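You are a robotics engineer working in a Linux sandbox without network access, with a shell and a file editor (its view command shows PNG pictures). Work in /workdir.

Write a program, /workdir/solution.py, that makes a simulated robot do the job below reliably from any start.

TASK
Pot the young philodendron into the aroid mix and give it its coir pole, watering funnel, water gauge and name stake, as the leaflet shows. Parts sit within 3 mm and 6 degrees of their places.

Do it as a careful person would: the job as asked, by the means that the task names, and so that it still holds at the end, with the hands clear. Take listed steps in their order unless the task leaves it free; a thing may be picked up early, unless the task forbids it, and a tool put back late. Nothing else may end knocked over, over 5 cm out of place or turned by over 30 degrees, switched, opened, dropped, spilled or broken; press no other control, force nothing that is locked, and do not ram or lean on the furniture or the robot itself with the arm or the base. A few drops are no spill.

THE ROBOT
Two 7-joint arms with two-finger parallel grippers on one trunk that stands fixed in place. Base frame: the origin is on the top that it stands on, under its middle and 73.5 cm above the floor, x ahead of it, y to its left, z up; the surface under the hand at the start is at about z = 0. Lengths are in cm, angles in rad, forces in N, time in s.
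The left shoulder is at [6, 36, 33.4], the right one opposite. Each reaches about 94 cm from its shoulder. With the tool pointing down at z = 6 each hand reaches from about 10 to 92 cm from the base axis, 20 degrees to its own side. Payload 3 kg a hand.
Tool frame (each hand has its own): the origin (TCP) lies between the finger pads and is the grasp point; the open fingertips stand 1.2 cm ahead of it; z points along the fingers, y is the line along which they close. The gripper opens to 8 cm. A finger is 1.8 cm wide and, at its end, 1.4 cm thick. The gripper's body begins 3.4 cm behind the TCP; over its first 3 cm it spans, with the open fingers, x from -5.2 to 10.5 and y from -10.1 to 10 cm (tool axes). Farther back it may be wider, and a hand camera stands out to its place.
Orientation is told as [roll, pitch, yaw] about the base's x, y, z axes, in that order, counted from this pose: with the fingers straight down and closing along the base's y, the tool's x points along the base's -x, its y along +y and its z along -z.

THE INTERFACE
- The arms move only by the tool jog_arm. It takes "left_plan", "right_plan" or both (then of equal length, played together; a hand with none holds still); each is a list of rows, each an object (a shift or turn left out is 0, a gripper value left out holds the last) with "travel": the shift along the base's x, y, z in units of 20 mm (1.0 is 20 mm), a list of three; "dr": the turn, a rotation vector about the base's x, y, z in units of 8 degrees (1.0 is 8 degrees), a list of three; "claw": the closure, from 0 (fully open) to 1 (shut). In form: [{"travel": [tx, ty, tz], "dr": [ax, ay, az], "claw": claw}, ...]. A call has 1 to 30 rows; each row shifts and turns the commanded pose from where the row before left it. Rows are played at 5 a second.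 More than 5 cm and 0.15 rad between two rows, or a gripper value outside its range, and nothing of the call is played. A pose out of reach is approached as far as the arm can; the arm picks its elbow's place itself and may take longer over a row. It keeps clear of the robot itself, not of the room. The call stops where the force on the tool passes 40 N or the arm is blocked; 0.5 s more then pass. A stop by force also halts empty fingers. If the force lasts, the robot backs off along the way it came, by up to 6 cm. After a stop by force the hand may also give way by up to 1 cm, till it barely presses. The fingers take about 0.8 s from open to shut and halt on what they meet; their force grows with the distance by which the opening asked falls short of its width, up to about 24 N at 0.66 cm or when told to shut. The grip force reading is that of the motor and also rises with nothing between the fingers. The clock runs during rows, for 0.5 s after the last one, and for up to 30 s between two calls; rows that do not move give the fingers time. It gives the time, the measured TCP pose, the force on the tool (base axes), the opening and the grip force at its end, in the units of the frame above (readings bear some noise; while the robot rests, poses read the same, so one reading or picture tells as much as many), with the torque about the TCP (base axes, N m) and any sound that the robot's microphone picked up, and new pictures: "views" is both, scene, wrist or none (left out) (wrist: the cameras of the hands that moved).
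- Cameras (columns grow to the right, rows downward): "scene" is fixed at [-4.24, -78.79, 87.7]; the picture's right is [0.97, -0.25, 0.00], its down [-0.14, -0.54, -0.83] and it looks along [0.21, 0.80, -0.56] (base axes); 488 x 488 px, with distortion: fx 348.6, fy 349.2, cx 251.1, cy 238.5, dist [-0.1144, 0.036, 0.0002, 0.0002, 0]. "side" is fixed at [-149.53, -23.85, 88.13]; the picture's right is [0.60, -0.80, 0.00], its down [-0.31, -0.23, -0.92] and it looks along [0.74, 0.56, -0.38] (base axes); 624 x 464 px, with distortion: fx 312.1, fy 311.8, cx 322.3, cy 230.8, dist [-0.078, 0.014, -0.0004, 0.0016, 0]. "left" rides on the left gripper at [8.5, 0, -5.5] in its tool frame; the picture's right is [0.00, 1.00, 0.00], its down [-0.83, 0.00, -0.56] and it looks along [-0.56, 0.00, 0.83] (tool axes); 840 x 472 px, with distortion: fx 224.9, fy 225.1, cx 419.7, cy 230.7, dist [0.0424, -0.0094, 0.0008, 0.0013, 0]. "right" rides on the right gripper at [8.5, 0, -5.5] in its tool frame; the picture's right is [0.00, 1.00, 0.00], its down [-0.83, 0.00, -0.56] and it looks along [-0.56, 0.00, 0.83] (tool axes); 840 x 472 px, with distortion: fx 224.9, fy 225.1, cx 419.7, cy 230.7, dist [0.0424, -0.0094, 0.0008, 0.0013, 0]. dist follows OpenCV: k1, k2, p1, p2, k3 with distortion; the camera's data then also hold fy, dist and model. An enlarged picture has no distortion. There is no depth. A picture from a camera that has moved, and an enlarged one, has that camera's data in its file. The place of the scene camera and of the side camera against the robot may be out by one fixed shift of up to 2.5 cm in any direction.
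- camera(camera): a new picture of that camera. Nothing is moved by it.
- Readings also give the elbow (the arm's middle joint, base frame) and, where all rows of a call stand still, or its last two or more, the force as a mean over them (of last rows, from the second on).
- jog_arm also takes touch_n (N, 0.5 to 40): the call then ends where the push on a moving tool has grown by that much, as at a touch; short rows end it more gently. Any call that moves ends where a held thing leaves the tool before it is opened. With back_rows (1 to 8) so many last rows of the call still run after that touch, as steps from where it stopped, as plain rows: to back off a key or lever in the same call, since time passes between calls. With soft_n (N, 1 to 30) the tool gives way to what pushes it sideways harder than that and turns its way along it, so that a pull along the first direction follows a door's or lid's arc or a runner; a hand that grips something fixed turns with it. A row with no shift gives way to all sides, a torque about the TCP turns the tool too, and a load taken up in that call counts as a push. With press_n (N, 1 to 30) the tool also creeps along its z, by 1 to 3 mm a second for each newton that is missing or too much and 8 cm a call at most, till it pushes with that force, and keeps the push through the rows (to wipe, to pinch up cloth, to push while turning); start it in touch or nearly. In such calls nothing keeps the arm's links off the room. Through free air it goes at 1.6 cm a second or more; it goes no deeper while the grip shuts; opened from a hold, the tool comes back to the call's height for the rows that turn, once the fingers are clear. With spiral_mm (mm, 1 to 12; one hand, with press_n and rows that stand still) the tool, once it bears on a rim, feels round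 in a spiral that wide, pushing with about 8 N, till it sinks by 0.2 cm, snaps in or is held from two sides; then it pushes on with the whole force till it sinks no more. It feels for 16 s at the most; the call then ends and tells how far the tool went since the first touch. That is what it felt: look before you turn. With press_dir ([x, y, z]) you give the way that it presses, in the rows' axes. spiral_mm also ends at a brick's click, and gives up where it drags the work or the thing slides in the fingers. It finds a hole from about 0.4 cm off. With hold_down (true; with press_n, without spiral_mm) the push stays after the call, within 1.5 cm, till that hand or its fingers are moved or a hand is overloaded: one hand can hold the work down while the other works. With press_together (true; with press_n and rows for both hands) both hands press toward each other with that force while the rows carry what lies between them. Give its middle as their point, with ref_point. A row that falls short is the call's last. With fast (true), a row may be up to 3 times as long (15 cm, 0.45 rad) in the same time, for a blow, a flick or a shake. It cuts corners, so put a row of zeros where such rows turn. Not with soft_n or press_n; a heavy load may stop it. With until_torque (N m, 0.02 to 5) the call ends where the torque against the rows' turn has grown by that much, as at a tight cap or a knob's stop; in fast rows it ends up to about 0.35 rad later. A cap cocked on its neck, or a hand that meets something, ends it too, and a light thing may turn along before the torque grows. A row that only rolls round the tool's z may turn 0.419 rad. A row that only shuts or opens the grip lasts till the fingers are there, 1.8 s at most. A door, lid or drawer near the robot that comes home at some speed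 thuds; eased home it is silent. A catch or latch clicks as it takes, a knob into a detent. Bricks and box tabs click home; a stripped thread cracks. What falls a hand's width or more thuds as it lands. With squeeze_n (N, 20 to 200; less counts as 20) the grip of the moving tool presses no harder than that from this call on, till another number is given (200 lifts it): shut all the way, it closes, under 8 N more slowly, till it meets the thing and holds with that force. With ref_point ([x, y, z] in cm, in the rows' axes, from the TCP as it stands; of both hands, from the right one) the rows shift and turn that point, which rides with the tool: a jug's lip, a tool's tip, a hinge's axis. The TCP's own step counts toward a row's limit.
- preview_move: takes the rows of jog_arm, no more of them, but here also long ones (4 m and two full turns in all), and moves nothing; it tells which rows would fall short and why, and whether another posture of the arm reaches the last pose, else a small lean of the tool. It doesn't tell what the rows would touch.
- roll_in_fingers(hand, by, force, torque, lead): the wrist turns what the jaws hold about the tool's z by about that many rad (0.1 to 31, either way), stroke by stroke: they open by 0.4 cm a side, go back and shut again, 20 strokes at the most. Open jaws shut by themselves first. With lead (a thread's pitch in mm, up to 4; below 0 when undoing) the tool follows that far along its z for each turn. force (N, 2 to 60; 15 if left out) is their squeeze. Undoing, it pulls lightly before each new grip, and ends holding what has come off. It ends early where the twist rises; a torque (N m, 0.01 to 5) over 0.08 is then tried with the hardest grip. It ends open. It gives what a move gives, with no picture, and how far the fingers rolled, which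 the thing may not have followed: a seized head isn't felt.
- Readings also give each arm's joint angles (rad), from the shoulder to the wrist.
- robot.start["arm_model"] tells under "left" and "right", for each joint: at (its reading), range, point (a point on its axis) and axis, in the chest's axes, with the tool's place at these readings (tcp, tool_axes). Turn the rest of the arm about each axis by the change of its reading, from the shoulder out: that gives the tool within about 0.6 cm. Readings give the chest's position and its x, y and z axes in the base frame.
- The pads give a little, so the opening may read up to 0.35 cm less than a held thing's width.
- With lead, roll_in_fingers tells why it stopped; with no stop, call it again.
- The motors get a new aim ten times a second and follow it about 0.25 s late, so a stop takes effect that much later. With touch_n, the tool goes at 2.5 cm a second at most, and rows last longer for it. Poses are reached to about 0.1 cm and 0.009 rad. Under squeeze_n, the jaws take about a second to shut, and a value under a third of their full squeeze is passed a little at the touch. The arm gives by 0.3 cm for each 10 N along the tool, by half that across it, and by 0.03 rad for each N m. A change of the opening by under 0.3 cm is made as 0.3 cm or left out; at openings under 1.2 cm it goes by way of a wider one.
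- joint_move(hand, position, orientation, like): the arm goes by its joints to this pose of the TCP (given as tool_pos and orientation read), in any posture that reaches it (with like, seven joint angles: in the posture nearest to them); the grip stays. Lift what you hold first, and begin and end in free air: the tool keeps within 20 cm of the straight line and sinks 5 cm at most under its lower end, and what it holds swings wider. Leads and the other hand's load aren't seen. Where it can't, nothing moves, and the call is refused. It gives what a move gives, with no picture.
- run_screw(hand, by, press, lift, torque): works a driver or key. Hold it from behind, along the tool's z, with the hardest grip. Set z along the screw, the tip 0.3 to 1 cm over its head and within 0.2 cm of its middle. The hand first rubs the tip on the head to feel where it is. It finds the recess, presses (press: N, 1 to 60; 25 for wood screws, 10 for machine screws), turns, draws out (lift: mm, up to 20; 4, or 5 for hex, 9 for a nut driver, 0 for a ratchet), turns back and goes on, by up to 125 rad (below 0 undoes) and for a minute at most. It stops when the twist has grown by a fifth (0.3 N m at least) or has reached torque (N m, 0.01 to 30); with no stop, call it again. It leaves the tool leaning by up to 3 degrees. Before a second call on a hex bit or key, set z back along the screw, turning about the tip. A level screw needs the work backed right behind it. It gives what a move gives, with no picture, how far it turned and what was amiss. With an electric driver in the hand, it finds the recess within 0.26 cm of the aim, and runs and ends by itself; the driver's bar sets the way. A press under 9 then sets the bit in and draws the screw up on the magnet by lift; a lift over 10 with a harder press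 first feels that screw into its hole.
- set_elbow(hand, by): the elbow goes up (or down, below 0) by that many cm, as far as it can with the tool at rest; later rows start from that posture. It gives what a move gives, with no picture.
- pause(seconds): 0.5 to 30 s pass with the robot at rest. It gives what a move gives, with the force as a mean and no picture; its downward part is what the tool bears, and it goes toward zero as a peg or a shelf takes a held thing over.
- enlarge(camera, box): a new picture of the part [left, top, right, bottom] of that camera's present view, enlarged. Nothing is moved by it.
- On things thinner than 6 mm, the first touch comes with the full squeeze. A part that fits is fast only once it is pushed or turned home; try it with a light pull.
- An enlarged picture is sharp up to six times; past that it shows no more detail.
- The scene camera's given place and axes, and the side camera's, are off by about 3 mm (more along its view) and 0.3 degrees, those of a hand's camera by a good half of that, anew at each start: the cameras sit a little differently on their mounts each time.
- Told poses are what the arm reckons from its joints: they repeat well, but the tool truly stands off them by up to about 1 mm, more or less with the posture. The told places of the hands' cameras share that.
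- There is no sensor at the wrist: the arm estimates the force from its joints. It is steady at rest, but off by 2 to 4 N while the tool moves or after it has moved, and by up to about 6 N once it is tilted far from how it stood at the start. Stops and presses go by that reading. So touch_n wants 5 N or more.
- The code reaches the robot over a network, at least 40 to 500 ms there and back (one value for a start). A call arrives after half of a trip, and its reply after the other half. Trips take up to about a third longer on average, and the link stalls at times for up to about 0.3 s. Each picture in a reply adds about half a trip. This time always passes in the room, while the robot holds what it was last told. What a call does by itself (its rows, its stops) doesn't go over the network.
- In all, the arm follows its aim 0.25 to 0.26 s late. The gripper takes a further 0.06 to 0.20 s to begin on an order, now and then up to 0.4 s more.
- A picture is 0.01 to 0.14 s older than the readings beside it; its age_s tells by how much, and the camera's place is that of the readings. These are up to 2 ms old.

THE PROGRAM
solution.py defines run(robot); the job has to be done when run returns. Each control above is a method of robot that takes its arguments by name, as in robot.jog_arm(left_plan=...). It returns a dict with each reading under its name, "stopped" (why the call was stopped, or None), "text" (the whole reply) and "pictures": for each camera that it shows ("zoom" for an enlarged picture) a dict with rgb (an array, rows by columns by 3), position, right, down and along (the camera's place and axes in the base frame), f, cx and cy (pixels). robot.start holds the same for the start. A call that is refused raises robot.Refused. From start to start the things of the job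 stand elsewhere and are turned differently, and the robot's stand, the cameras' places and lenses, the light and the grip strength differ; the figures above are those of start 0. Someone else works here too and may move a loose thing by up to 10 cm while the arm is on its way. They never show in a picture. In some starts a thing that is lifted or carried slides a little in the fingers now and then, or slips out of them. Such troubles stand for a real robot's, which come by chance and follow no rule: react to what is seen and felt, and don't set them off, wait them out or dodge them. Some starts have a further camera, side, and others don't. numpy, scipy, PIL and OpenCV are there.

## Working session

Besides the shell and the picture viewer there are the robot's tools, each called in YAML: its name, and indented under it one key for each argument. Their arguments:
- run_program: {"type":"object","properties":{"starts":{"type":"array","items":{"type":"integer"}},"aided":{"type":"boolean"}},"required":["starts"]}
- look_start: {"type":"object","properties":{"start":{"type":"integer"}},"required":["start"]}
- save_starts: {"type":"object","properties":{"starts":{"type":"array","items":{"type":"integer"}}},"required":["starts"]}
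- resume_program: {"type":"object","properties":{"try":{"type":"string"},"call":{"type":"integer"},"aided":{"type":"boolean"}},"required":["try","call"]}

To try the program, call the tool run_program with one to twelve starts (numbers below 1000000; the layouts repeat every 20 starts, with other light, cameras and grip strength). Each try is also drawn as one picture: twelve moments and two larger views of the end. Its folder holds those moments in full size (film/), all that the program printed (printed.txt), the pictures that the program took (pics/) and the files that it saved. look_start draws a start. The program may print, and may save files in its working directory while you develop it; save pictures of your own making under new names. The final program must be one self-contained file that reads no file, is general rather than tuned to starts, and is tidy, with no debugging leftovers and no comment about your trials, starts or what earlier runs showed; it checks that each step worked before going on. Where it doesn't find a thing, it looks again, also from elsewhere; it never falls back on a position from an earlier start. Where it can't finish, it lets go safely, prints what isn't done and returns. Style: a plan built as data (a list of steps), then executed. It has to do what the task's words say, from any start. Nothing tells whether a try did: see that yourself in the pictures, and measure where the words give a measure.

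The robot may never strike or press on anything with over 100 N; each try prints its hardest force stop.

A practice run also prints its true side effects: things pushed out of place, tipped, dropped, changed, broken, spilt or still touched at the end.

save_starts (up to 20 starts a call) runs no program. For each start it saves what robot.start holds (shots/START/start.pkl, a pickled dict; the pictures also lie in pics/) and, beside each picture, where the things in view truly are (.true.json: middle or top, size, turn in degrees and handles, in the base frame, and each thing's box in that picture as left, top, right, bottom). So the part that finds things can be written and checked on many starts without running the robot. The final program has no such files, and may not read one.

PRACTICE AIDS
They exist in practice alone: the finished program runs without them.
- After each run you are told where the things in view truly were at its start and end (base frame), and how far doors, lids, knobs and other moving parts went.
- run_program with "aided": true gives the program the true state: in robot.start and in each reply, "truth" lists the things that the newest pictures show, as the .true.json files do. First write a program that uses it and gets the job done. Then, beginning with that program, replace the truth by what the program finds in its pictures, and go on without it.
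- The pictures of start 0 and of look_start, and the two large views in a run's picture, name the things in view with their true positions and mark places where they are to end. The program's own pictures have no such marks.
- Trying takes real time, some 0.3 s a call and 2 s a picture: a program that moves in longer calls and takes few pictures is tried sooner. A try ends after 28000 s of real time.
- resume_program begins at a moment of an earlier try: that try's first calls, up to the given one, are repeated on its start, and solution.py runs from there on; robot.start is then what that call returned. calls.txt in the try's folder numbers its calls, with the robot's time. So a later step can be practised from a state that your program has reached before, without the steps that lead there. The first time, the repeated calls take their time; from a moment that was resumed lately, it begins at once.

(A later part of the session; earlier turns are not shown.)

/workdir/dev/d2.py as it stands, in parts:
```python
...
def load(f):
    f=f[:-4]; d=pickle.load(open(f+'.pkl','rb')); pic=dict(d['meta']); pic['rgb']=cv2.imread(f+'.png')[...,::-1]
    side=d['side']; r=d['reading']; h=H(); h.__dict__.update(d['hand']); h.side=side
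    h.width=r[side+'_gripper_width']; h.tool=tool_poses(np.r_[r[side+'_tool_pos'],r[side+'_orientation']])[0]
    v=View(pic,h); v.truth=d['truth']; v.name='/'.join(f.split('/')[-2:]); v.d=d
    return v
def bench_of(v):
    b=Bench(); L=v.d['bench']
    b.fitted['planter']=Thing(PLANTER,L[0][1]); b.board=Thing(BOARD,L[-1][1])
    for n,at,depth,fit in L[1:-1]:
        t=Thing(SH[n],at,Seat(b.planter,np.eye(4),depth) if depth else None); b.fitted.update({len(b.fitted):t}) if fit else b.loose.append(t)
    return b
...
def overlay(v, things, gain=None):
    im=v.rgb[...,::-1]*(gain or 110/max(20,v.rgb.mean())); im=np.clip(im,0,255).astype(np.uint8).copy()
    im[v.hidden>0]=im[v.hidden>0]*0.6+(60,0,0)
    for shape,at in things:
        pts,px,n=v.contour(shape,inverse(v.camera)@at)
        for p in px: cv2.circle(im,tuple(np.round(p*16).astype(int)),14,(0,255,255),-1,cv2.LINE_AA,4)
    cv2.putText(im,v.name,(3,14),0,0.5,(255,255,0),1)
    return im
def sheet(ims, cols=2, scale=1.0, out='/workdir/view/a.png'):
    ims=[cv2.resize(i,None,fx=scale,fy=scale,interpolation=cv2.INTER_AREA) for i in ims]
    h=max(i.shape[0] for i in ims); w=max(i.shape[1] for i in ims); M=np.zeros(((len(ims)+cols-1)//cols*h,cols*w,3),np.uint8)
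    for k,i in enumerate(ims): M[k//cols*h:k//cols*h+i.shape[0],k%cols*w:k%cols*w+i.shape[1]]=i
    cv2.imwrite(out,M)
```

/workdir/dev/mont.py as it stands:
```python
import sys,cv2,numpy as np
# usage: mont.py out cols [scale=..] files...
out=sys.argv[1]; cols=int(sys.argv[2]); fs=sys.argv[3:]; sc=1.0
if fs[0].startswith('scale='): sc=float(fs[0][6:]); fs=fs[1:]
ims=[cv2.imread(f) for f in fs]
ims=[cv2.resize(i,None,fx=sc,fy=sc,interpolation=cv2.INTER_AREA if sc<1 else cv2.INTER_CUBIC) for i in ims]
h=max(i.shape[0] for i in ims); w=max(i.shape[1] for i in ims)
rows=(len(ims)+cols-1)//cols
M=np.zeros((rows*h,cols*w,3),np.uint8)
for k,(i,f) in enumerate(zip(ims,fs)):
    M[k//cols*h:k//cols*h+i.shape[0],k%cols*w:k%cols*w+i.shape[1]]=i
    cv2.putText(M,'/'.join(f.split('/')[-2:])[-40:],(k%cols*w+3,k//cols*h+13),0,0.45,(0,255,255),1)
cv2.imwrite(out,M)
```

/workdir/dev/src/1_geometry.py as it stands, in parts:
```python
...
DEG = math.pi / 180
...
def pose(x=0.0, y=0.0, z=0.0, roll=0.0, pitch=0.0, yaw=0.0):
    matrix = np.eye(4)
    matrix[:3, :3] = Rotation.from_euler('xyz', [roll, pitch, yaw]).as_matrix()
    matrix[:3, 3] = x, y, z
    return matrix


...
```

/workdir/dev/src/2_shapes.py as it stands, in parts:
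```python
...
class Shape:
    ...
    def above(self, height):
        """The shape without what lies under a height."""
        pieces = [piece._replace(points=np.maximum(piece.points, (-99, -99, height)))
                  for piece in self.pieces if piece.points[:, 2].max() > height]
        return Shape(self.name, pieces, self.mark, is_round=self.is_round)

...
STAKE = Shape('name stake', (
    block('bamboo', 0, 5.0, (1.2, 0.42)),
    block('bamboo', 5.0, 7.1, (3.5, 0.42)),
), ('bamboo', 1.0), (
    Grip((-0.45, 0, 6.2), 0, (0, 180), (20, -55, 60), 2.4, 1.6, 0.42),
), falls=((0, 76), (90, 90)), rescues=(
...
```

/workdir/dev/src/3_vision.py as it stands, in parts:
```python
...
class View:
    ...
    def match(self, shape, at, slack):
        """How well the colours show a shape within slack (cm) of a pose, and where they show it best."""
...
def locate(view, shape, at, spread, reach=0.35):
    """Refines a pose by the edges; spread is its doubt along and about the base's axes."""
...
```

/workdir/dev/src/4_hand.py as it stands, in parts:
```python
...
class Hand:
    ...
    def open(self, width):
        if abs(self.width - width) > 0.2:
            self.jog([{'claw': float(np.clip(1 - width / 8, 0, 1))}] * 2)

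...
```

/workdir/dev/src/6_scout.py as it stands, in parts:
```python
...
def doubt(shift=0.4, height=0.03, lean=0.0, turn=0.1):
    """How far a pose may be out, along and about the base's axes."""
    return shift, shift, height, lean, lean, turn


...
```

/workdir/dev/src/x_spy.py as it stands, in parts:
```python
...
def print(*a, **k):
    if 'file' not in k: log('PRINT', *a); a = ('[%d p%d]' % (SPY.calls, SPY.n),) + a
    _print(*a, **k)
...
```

run_program:
  starts: [10,11,13,14,15,16,17,18,19]
  aided: true

```text
start 10: the program ran to its end; ended at 519 s after 315 calls; force stops 0; side effects: none; picture: runs/023_start10/film.png
truly, at the start (base frame, cm): young philodendron middle [28.3, 23.6, 8.5], turned -112.0 degrees; coir pole section middle [24.8, -10.2, 5.4], turned -109.0 degrees; coir pole section middle [43.6, -29.9, 5.4], turned -166.0 degrees; coir pole section middle [39.8, -11.7, 5.4], turned -18.0 degrees; watering funnel middle [34.9, -28.2, 3.3], turned -38.0 degrees; water gauge middle [42.6, 28.7, 4.8], turned 75.0 degrees; bamboo name stake middle [38.1, 33.5, 4.9], turned -90.0 degrees; leaflet middle [60.4, 1.8, 13.3], turned -89.0 degrees; glazed planter middle [30.0, 3.5, 6.4], turned -90.0 degrees; work board middle [31.2, 3.5, 1.8], turned -90.0 degrees
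truly, at the end (base frame, cm): young philodendron middle [25.1, 3.8, 14.1], turned -90.0 degrees; coir pole section middle [33.3, 3.5, 21.4], turned -109.0 degrees; coir pole section middle [33.4, 3.5, 28.4], turned -167.0 degrees; coir pole section middle [33.4, 3.5, 14.4], turned -4.0 degrees; watering funnel middle [33.4, 3.5, 33.3], turned -38.0 degrees; water gauge middle [31.5, -1.3, 10.6], turned 75.0 degrees; bamboo name stake middle [31.2, 8.2, 10.1], turned -90.0 degrees
[315 p61] All parts are in their places.
[315 p61] t 519.3 cpu 54

start 11: the program ran to its end; ended at 822 s after 476 calls; force stops 0; side effects: none; picture: runs/023_start11/film.png
truly, at the start (base frame, cm): young philodendron middle [29.8, 24.9, 8.5], turned -175.0 degrees; coir pole section middle [27.6, -13.7, 5.4], turned 46.0 degrees; coir pole section middle [29.5, -32.3, 5.4], turned 14.0 degrees; coir pole section middle [44.5, 3.5, 5.4], turned -105.0 degrees; watering funnel middle [47.3, -21.9, 3.3], turned 170.0 degrees; water gauge middle [41.0, 39.6, 4.8], turned -73.0 degrees; bamboo name stake middle [38.1, 33.5, 4.9], turned -90.0 degrees; leaflet middle [60.3, 8.8, 13.3], turned -91.0 degrees; glazed planter middle [29.9, 3.5, 6.4], turned -90.0 degrees; work board middle [31.2, 3.5, 1.8], turned -90.0 degrees
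truly, at the end (base frame, cm): young philodendron middle [25.1, 3.8, 14.1], turned -91.0 degrees; coir pole section middle [33.4, 3.5, 21.4], turned 47.0 degrees; coir pole section middle [33.5, 3.5, 28.4], turned 14.0 degrees; coir pole section middle [33.4, 3.5, 14.4], turned -90.0 degrees; watering funnel middle [35.0, -15.9, 3.3], turned 68.0 degrees; water gauge middle [31.5, -1.3, 10.6], turned -104.0 degrees; bamboo name stake middle [31.2, 8.2, 10.1], turned -90.0 degrees
[282 p57] funnel: the right hand was stopped: stopped in row 6 (right hand): the held thing left the tool; the commanded pose is now the measured one
[295 p59] funnel: it is no longer where it was
[350 p67] funnel: it is no longer where it was
[390 p73] funnel: it is no longer where it was
[417 p77] funnel: it is no longer where it was
[471 p85] Stopped: no funnel was found.
[476 p85] Not fitted: funnel.
[476 p85] t 821.8 cpu 87

start 13: the program ran to its end; ended at 457 s after 292 calls; force stops 0; side effects: none; picture: runs/023_start13/film.png
truly, at the start (base frame, cm): young philodendron middle [34.6, 18.6, 8.5], turned 175.0 degrees; coir pole section middle [48.3, -6.3, 5.4], turned -107.0 degrees; coir pole section middle [47.0, -24.8, 5.4], turned -174.0 degrees; coir pole section middle [47.6, -15.2, 5.4], turned 172.0 degrees; watering funnel middle [50.8, -32.0, 3.3], turned -14.0 degrees; water gauge middle [34.4, 34.2, 4.8], turned -16.0 degrees; bamboo name stake middle [43.1, 28.5, 4.9], turned -90.0 degrees; leaflet middle [66.0, -6.5, 13.3], turned -90.0 degrees; glazed planter middle [35.0, -1.5, 6.4], turned -90.0 degrees; work board middle [36.2, -1.5, 1.8], turned -90.0 degrees
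truly, at the end (base frame, cm): young philodendron middle [30.1, -1.2, 14.1], turned -91.0 degrees; coir pole section middle [38.4, -1.5, 21.4], turned -106.0 degrees; coir pole section middle [38.4, -1.5, 28.4], turned -174.0 degrees; coir pole section middle [38.4, -1.5, 14.4], turned 81.0 degrees; watering funnel middle [38.4, -1.5, 33.3], turned -14.0 degrees; water gauge middle [36.5, -6.3, 10.6], turned -16.0 degrees; bamboo name stake middle [36.1, 3.2, 10.1], turned -90.0 degrees
[292 p60] All parts are in their places.
[292 p60] t 456.9 cpu 53

start 14: the program ran to its end; ended at 685 s after 358 calls; force stops 0; side effects: none; picture: runs/023_start14/film.png
truly, at the start (base frame, cm): young philodendron middle [32.7, 16.3, 8.5], turned 103.0 degrees; coir pole section middle [28.9, -23.5, 5.4], turned -90.0 degrees; coir pole section middle [49.5, -30.6, 5.4], turned -14.0 degrees; coir pole section middle [46.2, -20.0, 5.4], turned 72.0 degrees; watering funnel middle [37.7, -31.2, 3.3], turned -24.0 degrees; bamboo name stake middle [43.1, 23.5, 4.9], turned -90.0 degrees; leaflet middle [64.1, -4.9, 13.3], turned -90.0 degrees; glazed planter middle [35.0, -6.5, 6.4], turned -90.0 degrees; work board middle [36.2, -6.5, 1.8], turned -90.0 degrees
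truly, at the end (base frame, cm): young philodendron middle [30.1, -6.2, 14.1], turned -91.0 degrees; coir pole section middle [38.4, -6.5, 21.4], turned -90.0 degrees; coir pole section middle [38.4, -6.5, 14.4], turned 15.0 degrees; coir pole section middle [38.3, -6.6, 28.4], turned 73.0 degrees; watering funnel middle [38.4, -6.5, 33.3], turned -25.0 degrees; water gauge middle [36.6, -11.3, 10.6], turned 3.0 degrees; bamboo name stake middle [36.1, -1.8, 10.1], turned -90.0 degrees
[98 p20] name stake: it is no longer where it was
[308 p59] funnel: it is no longer where it was
[358 p68] All parts are in their places.
[358 p68] t 684.8 cpu 65

start 15: the program ran to its end; ended at 794 s after 422 calls; force stops 0; side effects: none; picture: runs/023_start15/film.png
truly, at the start (base frame, cm): young philodendron middle [42.2, 24.6, 8.5], turned -101.0 degrees; coir pole section middle [27.6, -16.7, 5.4], turned 103.0 degrees; coir pole section middle [25.7, -31.3, 5.4], turned 108.0 degrees; coir pole section middle [45.2, -13.4, 5.4], turned -171.0 degrees; watering funnel middle [38.5, -34.0, 3.3], turned 119.0 degrees; water gauge middle [30.8, 38.4, 4.8], turned 95.0 degrees; bamboo name stake middle [38.1, 33.5, 4.9], turned -90.0 degrees; leaflet middle [60.8, -0.3, 13.3], turned -88.0 degrees; glazed planter middle [29.9, 3.5, 6.4], turned -90.0 degrees
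truly, at the end (base frame, cm): young philodendron middle [25.0, 3.8, 14.1], turned -91.0 degrees; coir pole section middle [33.4, 3.5, 14.4], turned 88.0 degrees; coir pole section middle [33.5, 3.6, 28.4], turned 108.0 degrees; coir pole section middle [33.4, 3.5, 21.4], turned -171.0 degrees; watering funnel middle [33.5, 3.6, 33.3], turned 119.0 degrees; water gauge middle [31.6, -1.3, 10.6], turned 36.0 degrees; bamboo name stake middle [31.1, 8.2, 10.1], turned -90.0 degrees
[22 p4] philodendron: it is no longer where it was
[45 p7] philodendron: the right hand was stopped: it fell short of its goal
[189 p32] name stake: it is no longer where it was
[422 p75] All parts are in their places.
[422 p75] t 794.3 cpu 97

start 16: the program ran to its end; ended at 779 s after 398 calls; force stops 0; side effects: none; picture: runs/023_start16/film.png
truly, at the start (base frame, cm): young philodendron middle [40.6, 27.4, 8.5], turned -56.0 degrees; coir pole section middle [50.0, -4.3, 5.4], turned -23.0 degrees; coir pole section middle [31.9, -23.4, 5.4], turned 69.0 degrees; coir pole section middle [33.0, -10.9, 5.4], turned 81.0 degrees; watering funnel middle [39.7, -21.1, 3.3], turned 29.0 degrees; water gauge middle [51.4, 42.2, 4.8], turned 62.0 degrees; bamboo name stake middle [43.1, 38.5, 4.9], turned -90.0 degrees; glazed planter middle [35.0, 8.5, 6.4], turned -90.0 degrees; leaflet middle [66.6, 8.0, 13.3], turned -90.0 degrees; work board middle [36.2, 8.5, 1.8], turned -90.0 degrees
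truly, at the end (base frame, cm): young philodendron middle [30.1, 8.8, 14.1], turned -91.0 degrees; coir pole section middle [38.3, 8.5, 14.4], turned -9.0 degrees; coir pole section middle [38.4, 8.5, 28.4], turned 69.0 degrees; coir pole section middle [38.3, 8.5, 21.4], turned 79.0 degrees; watering funnel middle [38.4, 8.6, 33.3], turned 29.0 degrees; water gauge middle [36.6, 3.7, 10.6], turned 62.0 degrees; bamboo name stake middle [36.2, 13.2, 10.1], turned -90.0 degrees
[70 p15] water gauge: it has slid to the fingertips
[194 p37] first pole section: it has slid to the fingertips
[302 p58] third pole section: the right hand was stopped: stopped in row 13 (right hand): the held thing left the tool; the commanded pose is now the measured one
[398 p76] All parts are in their places.
[398 p76] t 778.8 cpu 71

start 17: the program ran to its end; ended at 542 s after 309 calls; force stops 0; side effects: none; picture: runs/023_start17/film.png
truly, at the start (base frame, cm): young philodendron middle [34.7, 17.8, 8.5], turned 15.0 degrees; coir pole section middle [45.7, -15.4, 5.4], turned -42.0 degrees; coir pole section middle [32.7, -29.6, 5.4], turned 159.0 degrees; coir pole section middle [45.2, 13.2, 5.4], turned -97.0 degrees; watering funnel middle [47.3, -28.2, 3.3], turned 142.0 degrees; water gauge middle [34.9, 28.4, 4.8], turned 116.0 degrees; bamboo name stake middle [43.1, 28.5, 4.9], turned -90.0 degrees; leaflet middle [65.0, -1.7, 13.3], turned -91.0 degrees
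truly, at the end (base frame, cm): young philodendron middle [30.0, -1.3, 14.1], turned -89.0 degrees; coir pole section middle [38.4, -1.5, 14.4], turned -28.0 degrees; coir pole section middle [38.4, -1.5, 21.4], turned 159.0 degrees; coir pole section middle [38.4, -1.5, 28.4], turned -97.0 degrees; watering funnel middle [38.5, -1.5, 33.3], turned 141.0 degrees; water gauge middle [36.6, -6.3, 10.6], turned 146.0 degrees; bamboo name stake middle [36.2, 3.2, 10.1], turned -90.0 degrees
[258 p53] funnel: it is no longer where it was
[309 p62] All parts are in their places.
[309 p62] t 542.1 cpu 58

start 18: the program ran to its end; ended at 518 s after 308 calls; force stops 0; side effects: none; picture: runs/023_start18/film.png
truly, at the start (base frame, cm): young philodendron middle [24.8, 21.0, 8.5], turned -50.0 degrees; coir pole section middle [28.6, -10.1, 5.4], turned -101.0 degrees; coir pole section middle [36.7, -33.8, 5.4], turned -118.0 degrees; coir pole section middle [45.9, -9.8, 5.4], turned 100.0 degrees; watering funnel middle [34.2, -19.5, 3.3], turned 35.0 degrees; water gauge middle [38.2, 38.2, 4.8], turned -79.0 degrees; bamboo name stake middle [38.1, 33.5, 4.9], turned -90.0 degrees; leaflet middle [60.2, 0.4, 13.3], turned -88.0 degrees; glazed planter middle [30.0, 3.5, 6.4], turned -90.0 degrees
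truly, at the end (base frame, cm): young philodendron middle [25.1, 3.8, 14.1], turned -90.0 degrees; coir pole section middle [33.4, 3.5, 21.4], turned -101.0 degrees; coir pole section middle [33.4, 3.5, 28.4], turned -117.0 degrees; coir pole section middle [33.4, 3.5, 14.4], turned 129.0 degrees; watering funnel middle [33.4, 3.5, 33.3], turned 35.0 degrees; water gauge middle [31.6, -1.3, 10.6], turned -170.0 degrees; bamboo name stake middle [31.1, 8.2, 10.1], turned -90.0 degrees
[308 p62] All parts are in their places.
[308 p62] t 517.5 cpu 54

start 19: the program ran to its end; ended at 463 s after 292 calls; force stops 0; side effects: none; picture: runs/023_start19/film.png
truly, at the start (base frame, cm): young philodendron middle [47.2, 14.2, 8.5], turned -175.0 degrees; coir pole section middle [48.2, -9.3, 5.4], turned -93.0 degrees; coir pole section middle [50.3, -27.2, 5.4], turned -98.0 degrees; coir pole section middle [44.5, -16.2, 5.4], turned 135.0 degrees; watering funnel middle [34.6, -31.1, 3.3], turned -52.0 degrees; water gauge middle [36.8, 36.4, 4.8], turned 119.0 degrees; bamboo name stake middle [43.1, 28.5, 4.9], turned -90.0 degrees; leaflet middle [65.1, -2.7, 13.3], turned -92.0 degrees; glazed planter middle [35.0, -1.5, 6.4], turned -90.0 degrees; work board middle [36.2, -1.5, 1.8], turned -90.0 degrees
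truly, at the end (base frame, cm): young philodendron middle [30.1, -1.2, 14.1], turned -90.0 degrees; coir pole section middle [38.4, -1.5, 14.4], turned -93.0 degrees; coir pole section middle [38.4, -1.6, 28.4], turned -97.0 degrees; coir pole section middle [38.4, -1.6, 21.4], turned 136.0 degrees; watering funnel middle [38.4, -1.6, 33.3], turned -51.0 degrees; water gauge middle [36.6, -6.3, 10.6], turned 119.0 degrees; bamboo name stake middle [36.1, 3.2, 10.1], turned -90.0 degrees
[292 p60] All parts are in their places.
[292 p60] t 462.6 cpu 55
```

```bash
cd /workdir; awk -F'[][ ]' '$2>=272 && $2<=352' runs/023_start11/log.txt | grep -v "jog\|^      " | cut -c1-170 | head -90; ls runs/023_start11/*.png | sed -n 56,70p
```

```text
[272 p55]     confirm funnel 0.75 [ 47.36 -21.87   0.94] tilt 0
[272 p55]     confirm funnel 0.75 [ 47.36 -21.87   0.94] tilt 0
[272 p55] SIGHT funnel True [ 47.36 -21.87   0.94] err [0.06 0.03 0.04] tilt 0.0/0 
[275 p56]     confirm funnel 0.70 [ 47.38 -21.88   0.93] tilt 0
[275 p56]     confirm funnel 0.70 [ 47.38 -21.88   0.93] tilt 0
[275 p56] SIGHT funnel True [ 47.38 -21.88   0.93] err [0.08 0.02 0.03] tilt 0.0/0 
[280 p57]     held fit 0.76 foot [0.02 0.   0.03] swing 0.2 before err [0.08 0.06 0.03] tilt 0.0/0
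[280 p57] HELD slid 0.00 err [0.08 0.06 0.03] tilt 0.0/0
[282 p57]    >> heard: thud
[282 p57] PRINT funnel: the right hand was stopped: stopped in row 6 (right hand): the held thing left the tool; the commanded pose is now the measured one
[290 p58]     confirm funnel 0.26 [ 33.89 -17.54   0.89] tilt 0
[290 p58] stock 0.4s 
[290 p58] GRASP 2.6s right funnel (1, array([ 33.98, -17.54,   5.93]), array([ 0., 15.,  0.]), array([33.5 ,  3.57, 35.94]), array([-0., 15.,  0.]))
[295 p59]     confirm funnel 0.03 [ 33.87 -17.44   0.89] tilt 0
[295 p59]     confirm funnel 0.08 [ 34.   -16.18   0.89] tilt 0
[295 p59] SIGHT funnel False [ 33.89 -17.54   0.89] err [-1.11 -1.64 -0.01] tilt 0.0/180 
[295 p59] PRINT funnel: it is no longer where it was
[303 p60]     confirm funnel 0.15 [ 36.03 -15.25   0.89] tilt 0
[303 p60]     confirm funnel 0.15 [ 32.84 -17.48   2.43] tilt 78
[303 p60]     confirm funnel 0.13 [51.94 -8.59  1.53] tilt 78
[303 p60]     confirm funnel 0.07 [37.4  -0.18  2.43] tilt 78
[303 p60] stock 0.9s 
[311 p61]     confirm funnel 0.07 [53.85 -8.23 -0.01] tilt 0
[311 p61]     confirm funnel 0.06 [ 36.25 -12.9    0.89] tilt 0
[311 p61]     confirm drilled block 0.18 [37.89 33.97  0.89] tilt 0
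[311 p61]     confirm drilled block 0.63 [24.86 33.48  0.89] tilt 0
[311 p61]     confirm stake holder 0.73 [37.85 33.52  0.89] tilt 0
[311 p61]     confirm funnel 0.16 [53.18 -6.3   1.53] tilt 78
[311 p61]     confirm funnel 0.23 [ 33.83 -18.07   2.43] tilt 78
[311 p61]     confirm funnel 0.07 [36.4   8.74  2.43] tilt 78
[311 p61] stock 1.2s 
[319 p62]     confirm funnel 0.18 [ 33.67 -15.57   0.89] tilt 0
[319 p62]     confirm funnel 0.13 [ 37.51 -16.56   2.43] tilt 78
[319 p62]     confirm funnel 0.14 [53.64 -4.91  1.53] tilt 78
[319 p62] stock 0.7s 
[325 p63]     confirm funnel 0.14 [ 33.49 -12.01   0.89] tilt 0
[325 p63]     confirm drilled block 0.64 [24.79 33.49  0.89] tilt 0
[325 p63]     confirm drilled block 0.14 [38.13 33.54  0.89] tilt 0
[325 p63]     confirm stake holder 0.58 [37.79 33.58  0.89] tilt 0
[325 p63]     confirm funnel 0.08 [ 31.95 -15.94   2.44] tilt 78
[325 p63] stock 0.8s 
[331 p64]     confirm funnel 0.13 [ 35.74 -16.07   0.89] tilt 0
[331 p64]     confirm funnel 0.14 [ 34.51 -13.13   2.43] tilt 78
[331 p64]     confirm funnel 0.06 [34.7  -1.32  2.43] tilt 78
[331 p64] stock 0.8s 
[338 p65]     confirm drilled block 0.18 [37.48 33.54  0.89] tilt 0
[338 p65]     confirm drilled block 0.67 [24.85 33.48  0.89] tilt 0
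[338 p65]     confirm stake holder 0.81 [37.84 33.54  0.89] tilt 0
[338 p65]     confirm funnel 0.09 [49.98 -9.68  1.54] tilt 78
[338 p65]     confirm funnel 0.05 [34.04  9.2   2.44] tilt 78
[338 p65] stock 1.1s 
[345 p66]     confirm funnel 0.26 [ 33.87 -17.51   0.89] tilt 0
[345 p66] stock 0.5s 
[345 p66] GRASP 2.7s right funnel (1, array([ 33.96, -17.51,   5.93]), array([ 0., 15.,  0.]), array([33.5 ,  3.57, 35.94]), array([-0., 15.,  0.]))
[350 p67]     confirm funnel 0.03 [ 33.84 -17.41   0.89] tilt 0
[350 p67]     confirm funnel 0.08 [ 34.   -16.16   0.89] tilt 0
[350 p67] SIGHT funnel False [ 33.87 -17.51   0.89] err [-1.13 -1.61 -0.01] tilt 0.0/180 
[350 p67] PRINT funnel: it is no longer where it was
runs/023_start11/d056_sight_funnel.png
runs/023_start11/d057_held_funnel.png
runs/023_start11/d058_survey_right.png
runs/023_start11/d059_sight_funnel.png
runs/023_start11/d060_survey_right.png
runs/023_start11/d061_survey_left.png
runs/023_start11/d062_survey_right.png
runs/023_start11/d063_survey_left.png
runs/023_start11/d064_survey_right.png
runs/023_start11/d065_survey_left.png
runs/023_start11/d066_survey_right.png
runs/023_start11/d067_sight_funnel.png
runs/023_start11/d068_survey_right.png
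runs/023_start11/d069_survey_left.png
runs/023_start11/d070_survey_right.png
```

```bash
cd /workdir; python dev/mont.py view/a.png 2 runs/023_start11/d058*.png runs/023_start11/d059*.png runs/023_start11/d060*.png runs/023_start11/d067*.png
```

```text
(no output)
```

View /workdir/view/a.png

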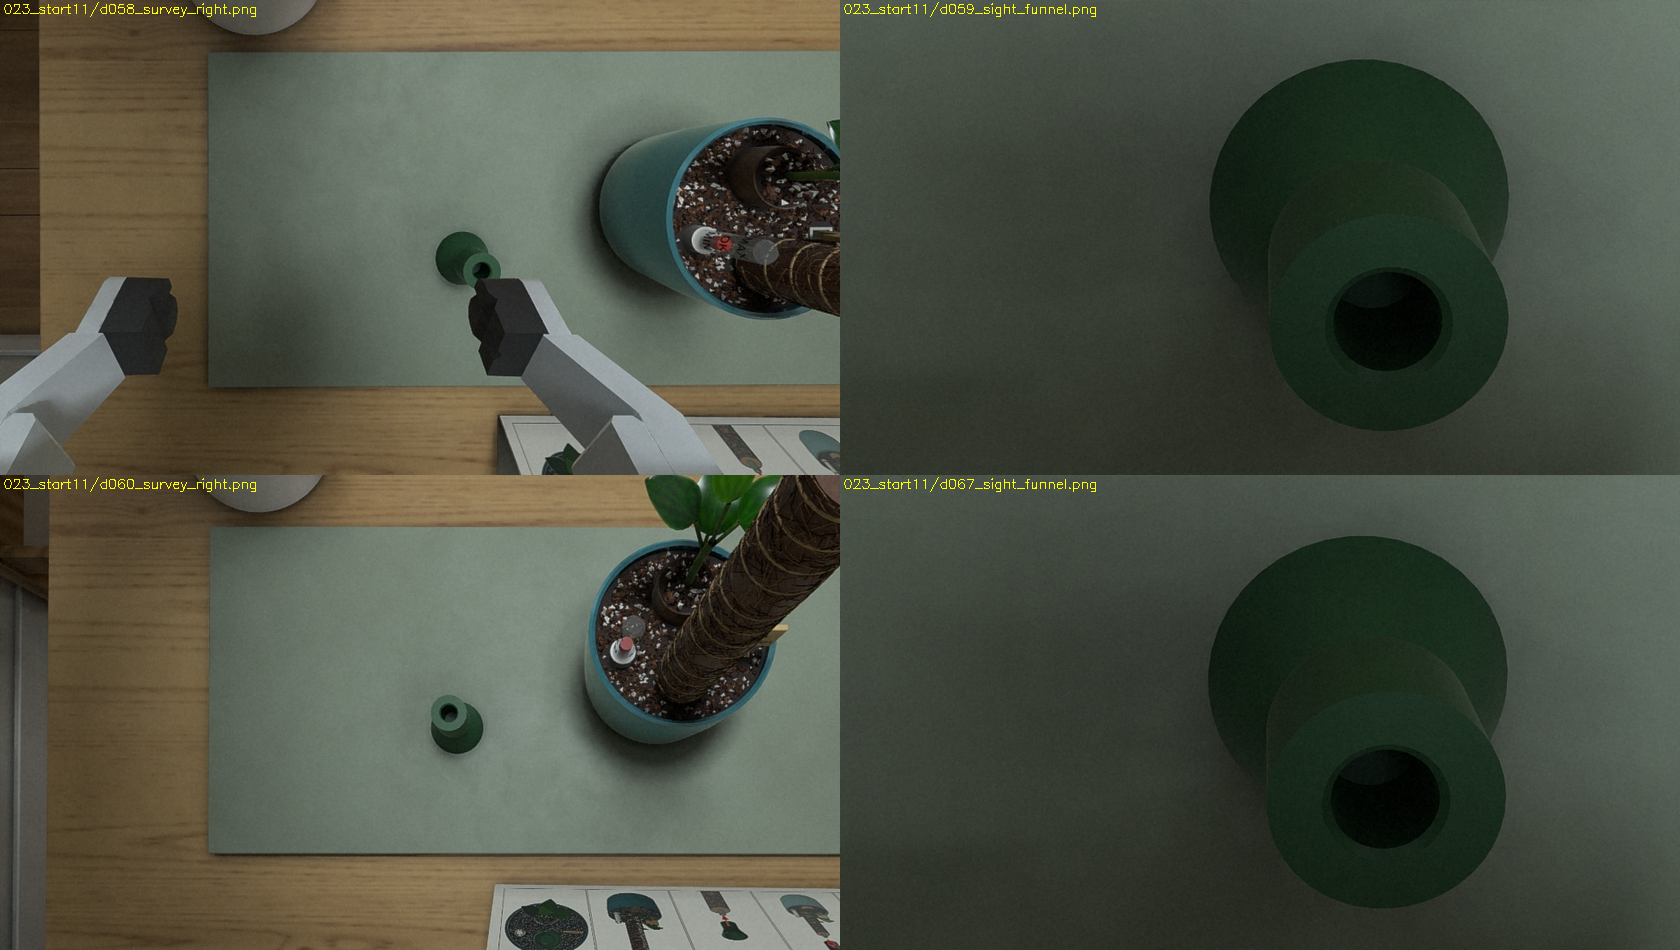

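```bash
cd /workdir; grep -h "GRASP.*funnel" runs/023_*/log.txt | cut -c1-170; echo; dev/L 023_start11 276 283; echo; awk -F'[][ ]' '$2>=85 && $2<=112' runs/023_start14/log.txt | grep -v "jog" | cut -c1-170; echo; awk -F'[][ ]' '$2>=175 && $2<=200' runs/023_start15/log.txt | grep -v "jog" | cut -c1-170; echo;  dev/L 023_start15 16 50 | grep -v "^      "
```

```text
[273 p53] GRASP 2.7s right funnel (1, array([ 34.93, -28.11,   5.93]), array([ 0., 15., 15.]), array([33.39,  3.58, 36.  ]), array([-0., 15., 15.]))
[263 p53] GRASP 2.4s right funnel (1, array([ 47.04, -21.86,   5.86]), array([  0.,  40., 180.]), array([33.18,  3.57, 35.87]), array([  0.,  40., 180.]))
[290 p58] GRASP 2.6s right funnel (1, array([ 33.98, -17.54,   5.93]), array([ 0., 15.,  0.]), array([33.5 ,  3.57, 35.94]), array([-0., 15.,  0.]))
[345 p66] GRASP 2.7s right funnel (1, array([ 33.96, -17.51,   5.93]), array([ 0., 15.,  0.]), array([33.5 ,  3.57, 35.94]), array([-0., 15.,  0.]))
[385 p72] GRASP 2.4s right funnel (1, array([ 34.03, -17.51,   5.93]), array([ 0., 15.,  0.]), array([33.5 ,  3.57, 35.94]), array([-0., 15.,  0.]))
[412 p76] GRASP 2.6s right funnel (1, array([ 33.97, -17.55,   5.93]), array([ 0., 15.,  0.]), array([33.5 ,  3.57, 35.94]), array([-0., 15.,  0.]))
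[250 p52] GRASP 2.6s right funnel (1, array([ 50.82, -31.96,   5.94]), array([ 0., 10.,  0.]), array([38.51, -1.46, 36.  ]), array([-0., 10.,  0.]))
[303 p58] GRASP 2.6s right funnel (1, array([ 37.57, -31.22,   5.93]), array([-0., 15., -0.]), array([38.34, -6.56, 35.97]), array([-0., 15.,  0.]))
[316 p60] GRASP 2.6s right funnel (1, array([ 43.88, -32.7 ,   5.93]), array([ 0., 15.,  0.]), array([38.34, -6.56, 35.97]), array([-0., 15.,  0.]))
[380 p67] GRASP 2.5s right funnel (1, array([ 38.55, -34.04,   5.93]), array([-0., 15., -0.]), array([33.47,  3.47, 35.95]), array([ 0., 15.,  0.]))
[348 p67] GRASP 2.4s right funnel (1, array([ 39.64, -20.99,   5.93]), array([ 0., 15.,  0.]), array([38.31,  8.58, 36.01]), array([ 0., 15., -0.]))
[253 p52] GRASP 2.9s right funnel (0, array([ 47.2 , -28.12,   2.74]), array([ 0.,  5., 15.]), array([38.34, -1.49, 32.77]), array([ 0.,  5., 15.]))
[267 p54] GRASP 2.6s right funnel (1, array([ 39.75, -21.62,   5.93]), array([ 0., 15., -0.]), array([38.43, -1.49, 35.96]), array([ 0., 15.,  0.]))
[258 p53] GRASP 2.7s right funnel (1, array([ 34.21, -19.6 ,   5.93]), array([-0., 15., -0.]), array([33.39,  3.43, 35.99]), array([ 0., 15.,  0.]))
[250 p52] GRASP 2.5s right funnel (1, array([ 34.77, -31.09,   5.92]), array([ 0., 20.,  0.]), array([38.53, -1.6 , 35.97]), array([ 0., 20.,  0.]))

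[276 p56] jog r 1 [ 47.25 -21.85   5.87] [   0.    40.1 -179.7] w 7.55 F [2.0, 1.4, 0.0] 
[277 p56] jog r 4 [ 47.25 -21.85   5.86] [   0.    40.1 -179.7] w 4.99 F [2.0, 1.4, 0.0] 
[278 p56] jog r 6 [ 47.15 -21.85   9.39] [   0.    40.1 -179.7] w 4.99 F [2.1, 0.2, 0.2] 
[280 p57]     held fit 0.76 foot [0.02 0.   0.03] swing 0.2 before err [0.08 0.06 0.03] tilt 0.0/0
[280 p57] HELD slid 0.00 err [0.08 0.06 0.03] tilt 0.0/0
[281 p57] jog r 17 [ 47.18 -21.86  41.08] [   0.    40.1 -179.7] w 4.99 F [2.8, 0.3, -0.8] 
[282 p57] jog r 17 [ 42.01 -14.29  41.17] [   0.1   39.9 -179.9] w 3.55 F [3.2, 0.2, 0.9] stopped in row 6 (right hand): the held thing left the tool; the commanded 
[282 p57]    >> heard: thud
[282 p57] PRINT funnel: the right hand was stopped: stopped in row 6 (right hand): the held thing left the tool; the commanded pose is now the measured one

[87 p18]     confirm water gauge 0.67 [ 36.63 -11.22   6.66] tilt 0
[87 p18]     confirm water gauge 0.68 [ 36.63 -11.22   6.63] tilt 0
[87 p18] SIGHT gauge True [ 36.63 -11.22   6.66] err [ 0.01  0.08 -0.04] tilt 0.3/0 misfit 0.13
[93 p19]     confirm pole section 0.18 [ 46.21 -17.93   0.89] tilt 0
[93 p19]     confirm pole section 0.04 [19.52 49.48 -0.01] tilt 0
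[93 p19]     confirm drilled block 0.11 [43.24 23.31  0.89] tilt 0
[93 p19]     confirm drilled block 0.66 [29.84 23.57  0.89] tilt 0
[93 p19]     confirm stake holder 0.70 [42.85 23.6   0.89] tilt 0
[93 p19]     confirm name stake 0.62 [42.89 23.59  1.29] tilt 2
[93 p19] stock 0.9s 
[93 p19] GRASP 0.3s left stake (0, array([42.85, 24.05,  7.49]), array([ 0., 60., 90.]), array([36.15, -1.28, 12.7 ]), array([-0., 60., 90.]))
[93 p19] GRASP 0.2s right stake None
[98 p20]     confirm stake holder 0.53 [42.93 23.65  0.88] tilt 0
[98 p20]     confirm stake holder 0.69 [42.93 23.43  0.87] tilt 0
[98 p20] SIGHT holder True [42.93 23.43  0.87]  
[98 p20]     confirm name stake 0.10 [42.77 23.3   1.28] tilt 0
[98 p20]     confirm name stake 0.10 [42.77 23.3   1.28] tilt 0
[98 p20] SIGHT stake False [42.93 23.43  1.27] err [-0.17 -0.07 -0.08] tilt 0.0/2 yaw -89.9/-90.0 misfit 0.00
[98 p20] PRINT name stake: it is no longer where it was
[105 p21]     confirm pole section 0.18 [ 44.69 -15.56   0.89] tilt 0
[105 p21]     confirm drilled block 0.68 [29.88 23.56  0.89] tilt 0
[105 p21]     confirm drilled block 0.25 [43.27 23.15  0.89] tilt 0
[105 p21]     confirm name stake 0.14 [52.41 22.77  1.47] tilt 76
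[105 p21]     confirm name stake 0.09 [53.3   6.55  0.2 ] tilt 90
[105 p21]     confirm name stake 0.11 [42.82 37.61  1.47] tilt 76
[105 p21]     confirm name stake 0.20 [52.43 14.95  1.47] tilt 76
[105 p21]     confirm name stake 0.09 [ 52.1  -16.86   1.47] tilt 76
[105 p21]     confirm name stake 0.09 [ 52.16 -21.97   1.47] tilt 76
[105 p21]     confirm name stake 0.13 [19.96  9.59  1.47] tilt 76
[105 p21]     confirm name stake 0.11 [46.42 37.62  1.47] tilt 76
[105 p21] stock 1.6s 

[178 p30]     confirm water gauge 0.74 [31.59 -1.34  6.7 ] tilt 0
[178 p30]     confirm water gauge 0.73 [31.6  -1.34  6.68] tilt 0
[178 p30] SIGHT gauge True [31.59 -1.34  6.7 ] err [-0.01 -0.03 -0.  ] tilt 0.1/0 misfit 0.03
[184 p31]     confirm pole section 0.12 [ 46.68 -12.7    0.89] tilt 0
[184 p31]     confirm pole section 0.03 [13.74 41.5  -0.01] tilt 0
[184 p31]     confirm drilled block 0.20 [38.01 33.4   0.89] tilt 0
[184 p31]     confirm drilled block 0.66 [25.05 33.31  0.89] tilt 0
[184 p31]     confirm stake holder 0.49 [38.01 33.37  0.89] tilt 0
[184 p31]     confirm name stake 0.39 [38.06 33.35  1.29] tilt 1
[184 p31] stock 1.0s 
[184 p31] GRASP 0.3s left stake (0, array([37.99, 33.82,  7.49]), array([-0., 50., 92.]), array([31.15,  8.63, 12.7 ]), array([-0., 50., 90.]))
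[184 p31] GRASP 0.2s right stake None
[189 p32]     confirm stake holder 0.59 [37.98 33.36  0.87] tilt 0
[189 p32]     confirm stake holder 0.58 [37.98 33.36  0.87] tilt 0
[189 p32] SIGHT holder True [37.98 33.36  0.87]  
[189 p32]     confirm name stake 0.10 [37.98 33.32  1.27] tilt 0
[189 p32]     confirm name stake 0.10 [37.98 33.32  1.27] tilt 0
[189 p32] SIGHT stake False [37.98 33.36  1.27] err [ 0.18 -0.14 -0.08] tilt 0.0/3 yaw -89.7/-90.0 misfit 0.00
[189 p32] PRINT name stake: it is no longer where it was
[197 p33]     confirm pole section 0.06 [36.61 31.87  0.89] tilt 0
[197 p33]     confirm pole section 0.03 [13.19 39.92 -0.01] tilt 0
[197 p33]     confirm drilled block 0.66 [25.   33.41  0.89] tilt 0
[197 p33]     confirm drilled block 0.17 [38.28 33.47  0.89] tilt 0
[197 p33]     confirm stake holder 0.38 [38.05 33.5   0.89] tilt 0
[197 p33]     confirm name stake 0.33 [38.01 33.49  1.29] tilt 3
[197 p33] stock 0.9s 
[197 p33] GRASP 0.3s left stake (0, array([38.07, 33.95,  7.49]), array([ 0., 50., 88.]), array([31.15,  8.63, 12.7 ]), array([-0., 50., 90.]))
[197 p33] GRASP 0.2s right stake None

[16 p3] stock 1.7s 
[16 p3] GRASP 0.3s left philodendron (0, array([42.42, 23.94, 14.59]), array([   0.,   -0., -179.]), array([25.41,  3.16, 20.19]), array([  -0.,    0., -168.]))
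[17 p3] jog l 30 [42.51 24.41 30.04] [   0.2    5.1 -151.3] w 7.99 F [-0.3, 0.5, -0.1] 
[18 p3] jog l 6 [42.41 24.05 29.96] [   0.1   -0.2 -178.5] w 7.99 F [-0.2, -0.1, -0.7] 
[19 p3] jog l 5 [42.39 23.93 20.58] [   0.2    0.1 -178.3] w 7.99 F [-1.3, 0.0, 0.0] 
[20 p3] jog l 2 [42.39 23.92 20.59] [   0.1    0.1 -178.3] w 4.4 F [-1.3, 0.1, 0.0] 
[22 p4] SIGHT philodendron False [43.94 23.91  0.89] err [ 8.7  -5.63  4.99] tilt 0.0/74 yaw -100.5/-119.0 
[22 p4] PRINT philodendron: it is no longer where it was
[25 p4] jog l 5 [42.35 23.93 29.99] [   0.1    0.1 -178.3] w 4.4 F [0.2, -0.4, -0.6] 
[26 p4] jog l 30 [31.87 34.43 30.04] [ -0.1  29.3 -27.1] w 4.4 F [0.9, 0.4, 0.0] 
[27 p4] jog l 6 [30.01 36.34 30.04] [ 0.  34.3  0. ] w 4.4 F [-0.8, 1.4, 0.0] 
[28 p4] jog l 1 [30.   36.33 30.03] [ 0.1 34.3 -0.1] w 4.4 F [-0.8, 1.4, 0.2] 
[29 p4] jog l 2 [30.01 36.39 30.03] [ 0.1 34.3 -0.1] w 7.99 F [-1.0, 1.1, -0.3] 
[31 p5] stock 3.5s 
[31 p5] GRASP 1.3s left philodendron None
[31 p5] GRASP 1.3s right philodendron (3, array([33.96, 28.94,  4.58]), array([ 30., -20., 321.]), array([34.79, 20.74,  7.89]), array([-0., 50.,  0.]))
[32 p5] jog l 5 [30.05 36.34 38.01] [ 0.1 34.2 -0.1] w 7.99 F [-0.6, 1.4, -1.6] 
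[33 p5] jog l 9 [37.95 56.08 38.04] [-0.1  0.1 -0.1] w 7.99 F [-0.7, 0.6, 0.0] 
[34 p5] jog l 1 [38.02 55.96 37.92] [-0.1  0.3  0. ] w 7.99 F [-0.2, 1.2, -0.4] 
[35 p5] jog r 18 [45.93 -8.   38.01] [-0.5 34.3 -0.4] w 7.99 F [-0.8, -0.8, 2.4] 
[36 p5] jog r 1 [46.03 -8.08 35.95] [ 0.2 34.3 -0.1] w 7.99 F [0.2, -0.6, 1.9] 
[37 p5] jog r 2 [46.04 -8.08 35.97] [ 0.2 34.3 -0.1] w 5.99 F [0.3, -0.7, 1.9] 
[39 p6] calibrated True [ 8.54  0.22 -5.33]
[40 p6] jog r 2 [46.04 -8.08 35.97] [ 0.2 34.3 -0.1] w 7.99 F [0.3, -0.7, 1.8] 
[43 p7] jog r 30 [39.27  8.01 36.  ] [ 13.3  10.  143.3] w 7.99 F [-0.4, 0.3, 1.3] 
[44 p7] jog r 30 [32.4  24.5  35.97] [ 27.  -14.6 -69.7] w 7.99 F [0.4, 0.4, -1.1] 
[45 p7] jog r 7 [31.35 27.3  36.09] [ 29.5 -18.2 -45.1] w 7.99 F [-0.1, 1.0, -1.4] 
[45 p7] PRINT philodendron: the right hand was stopped: it fell short of its goal
[48 p7] jog r 9 [28.1  26.36 41.05] [ 29.5 -18.3 -45.2] w 7.99 F [0.3, -0.6, -1.5] 
[49 p7] jog r 30 [ 26.91 -13.87  40.93] [  3.5  -2.2 177.5] w 7.99 F [0.0, 0.0, 0.2] 
[50 p7] jog r 5 [ 26.76 -19.67  41.02] [  0.1  -0.4 157.8] w 7.99 F [1.1, 0.1, 0.6] 
```

```bash
cd /workdir; cat > dev/t_stk3.py <<'EOF'
exec(open('/workdir/dev/d2.py').read())
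ims=[]
for f in ('023_start14/d020','023_start15/d032','023_start14/d024','023_start15/d034'):
    v=load(glob.glob(f'/workdir/runs/{f}_*.pkl')[0]); b=bench_of(v)
    T=[t for t in v.truth if 'stake' in t['name'] and 'holder' not in t['name']]
    at=pose(*T[0]['centre'],yaw=T[0]['yaw']*DEG)@pose(z=-3.55); S=STAKE.above(2.15)
    su,a=locate(v,S,at,doubt(.15,turn=.05)); print(v.name,'%.2f'%su,'%.2f'%v.match(S,a,.1)[0],v.hand.board_colour)
    ims.append(overlay(v,[(S,a)]))
sheet(ims)
EOF
python dev/t_stk3.py; ls runs/023_start14/*stake*.png runs/023_start15/*stake*.png
```

```text
023_start14/d020_sight_stake 0.48 0.69 [4.86 4.89 4.75]
023_start15/d032_sight_stake 0.60 0.70 [4.9  4.95 4.83]
023_start14/d024_survey_left 0.55 0.61 [4.92 4.95 4.82]
023_start15/d034_sight_stake 0.30 0.48 [4.68 4.74 4.6 ]
runs/023_start14/d020_sight_stake.png
runs/023_start14/d025_sight_stake.png
runs/023_start14/d026_sight_stake.png
runs/023_start14/d027_sight_stake.png
runs/023_start14/d028_held_stake.png
runs/023_start14/d030_held_stake.png
runs/023_start14/d031_sight_stake.png
runs/023_start15/d032_sight_stake.png
runs/023_start15/d034_sight_stake.png
runs/023_start15/d035_sight_stake.png
runs/023_start15/d036_sight_stake.png
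runs/023_start15/d037_held_stake.png
runs/023_start15/d039_held_stake.png
runs/023_start15/d040_sight_stake.png
```

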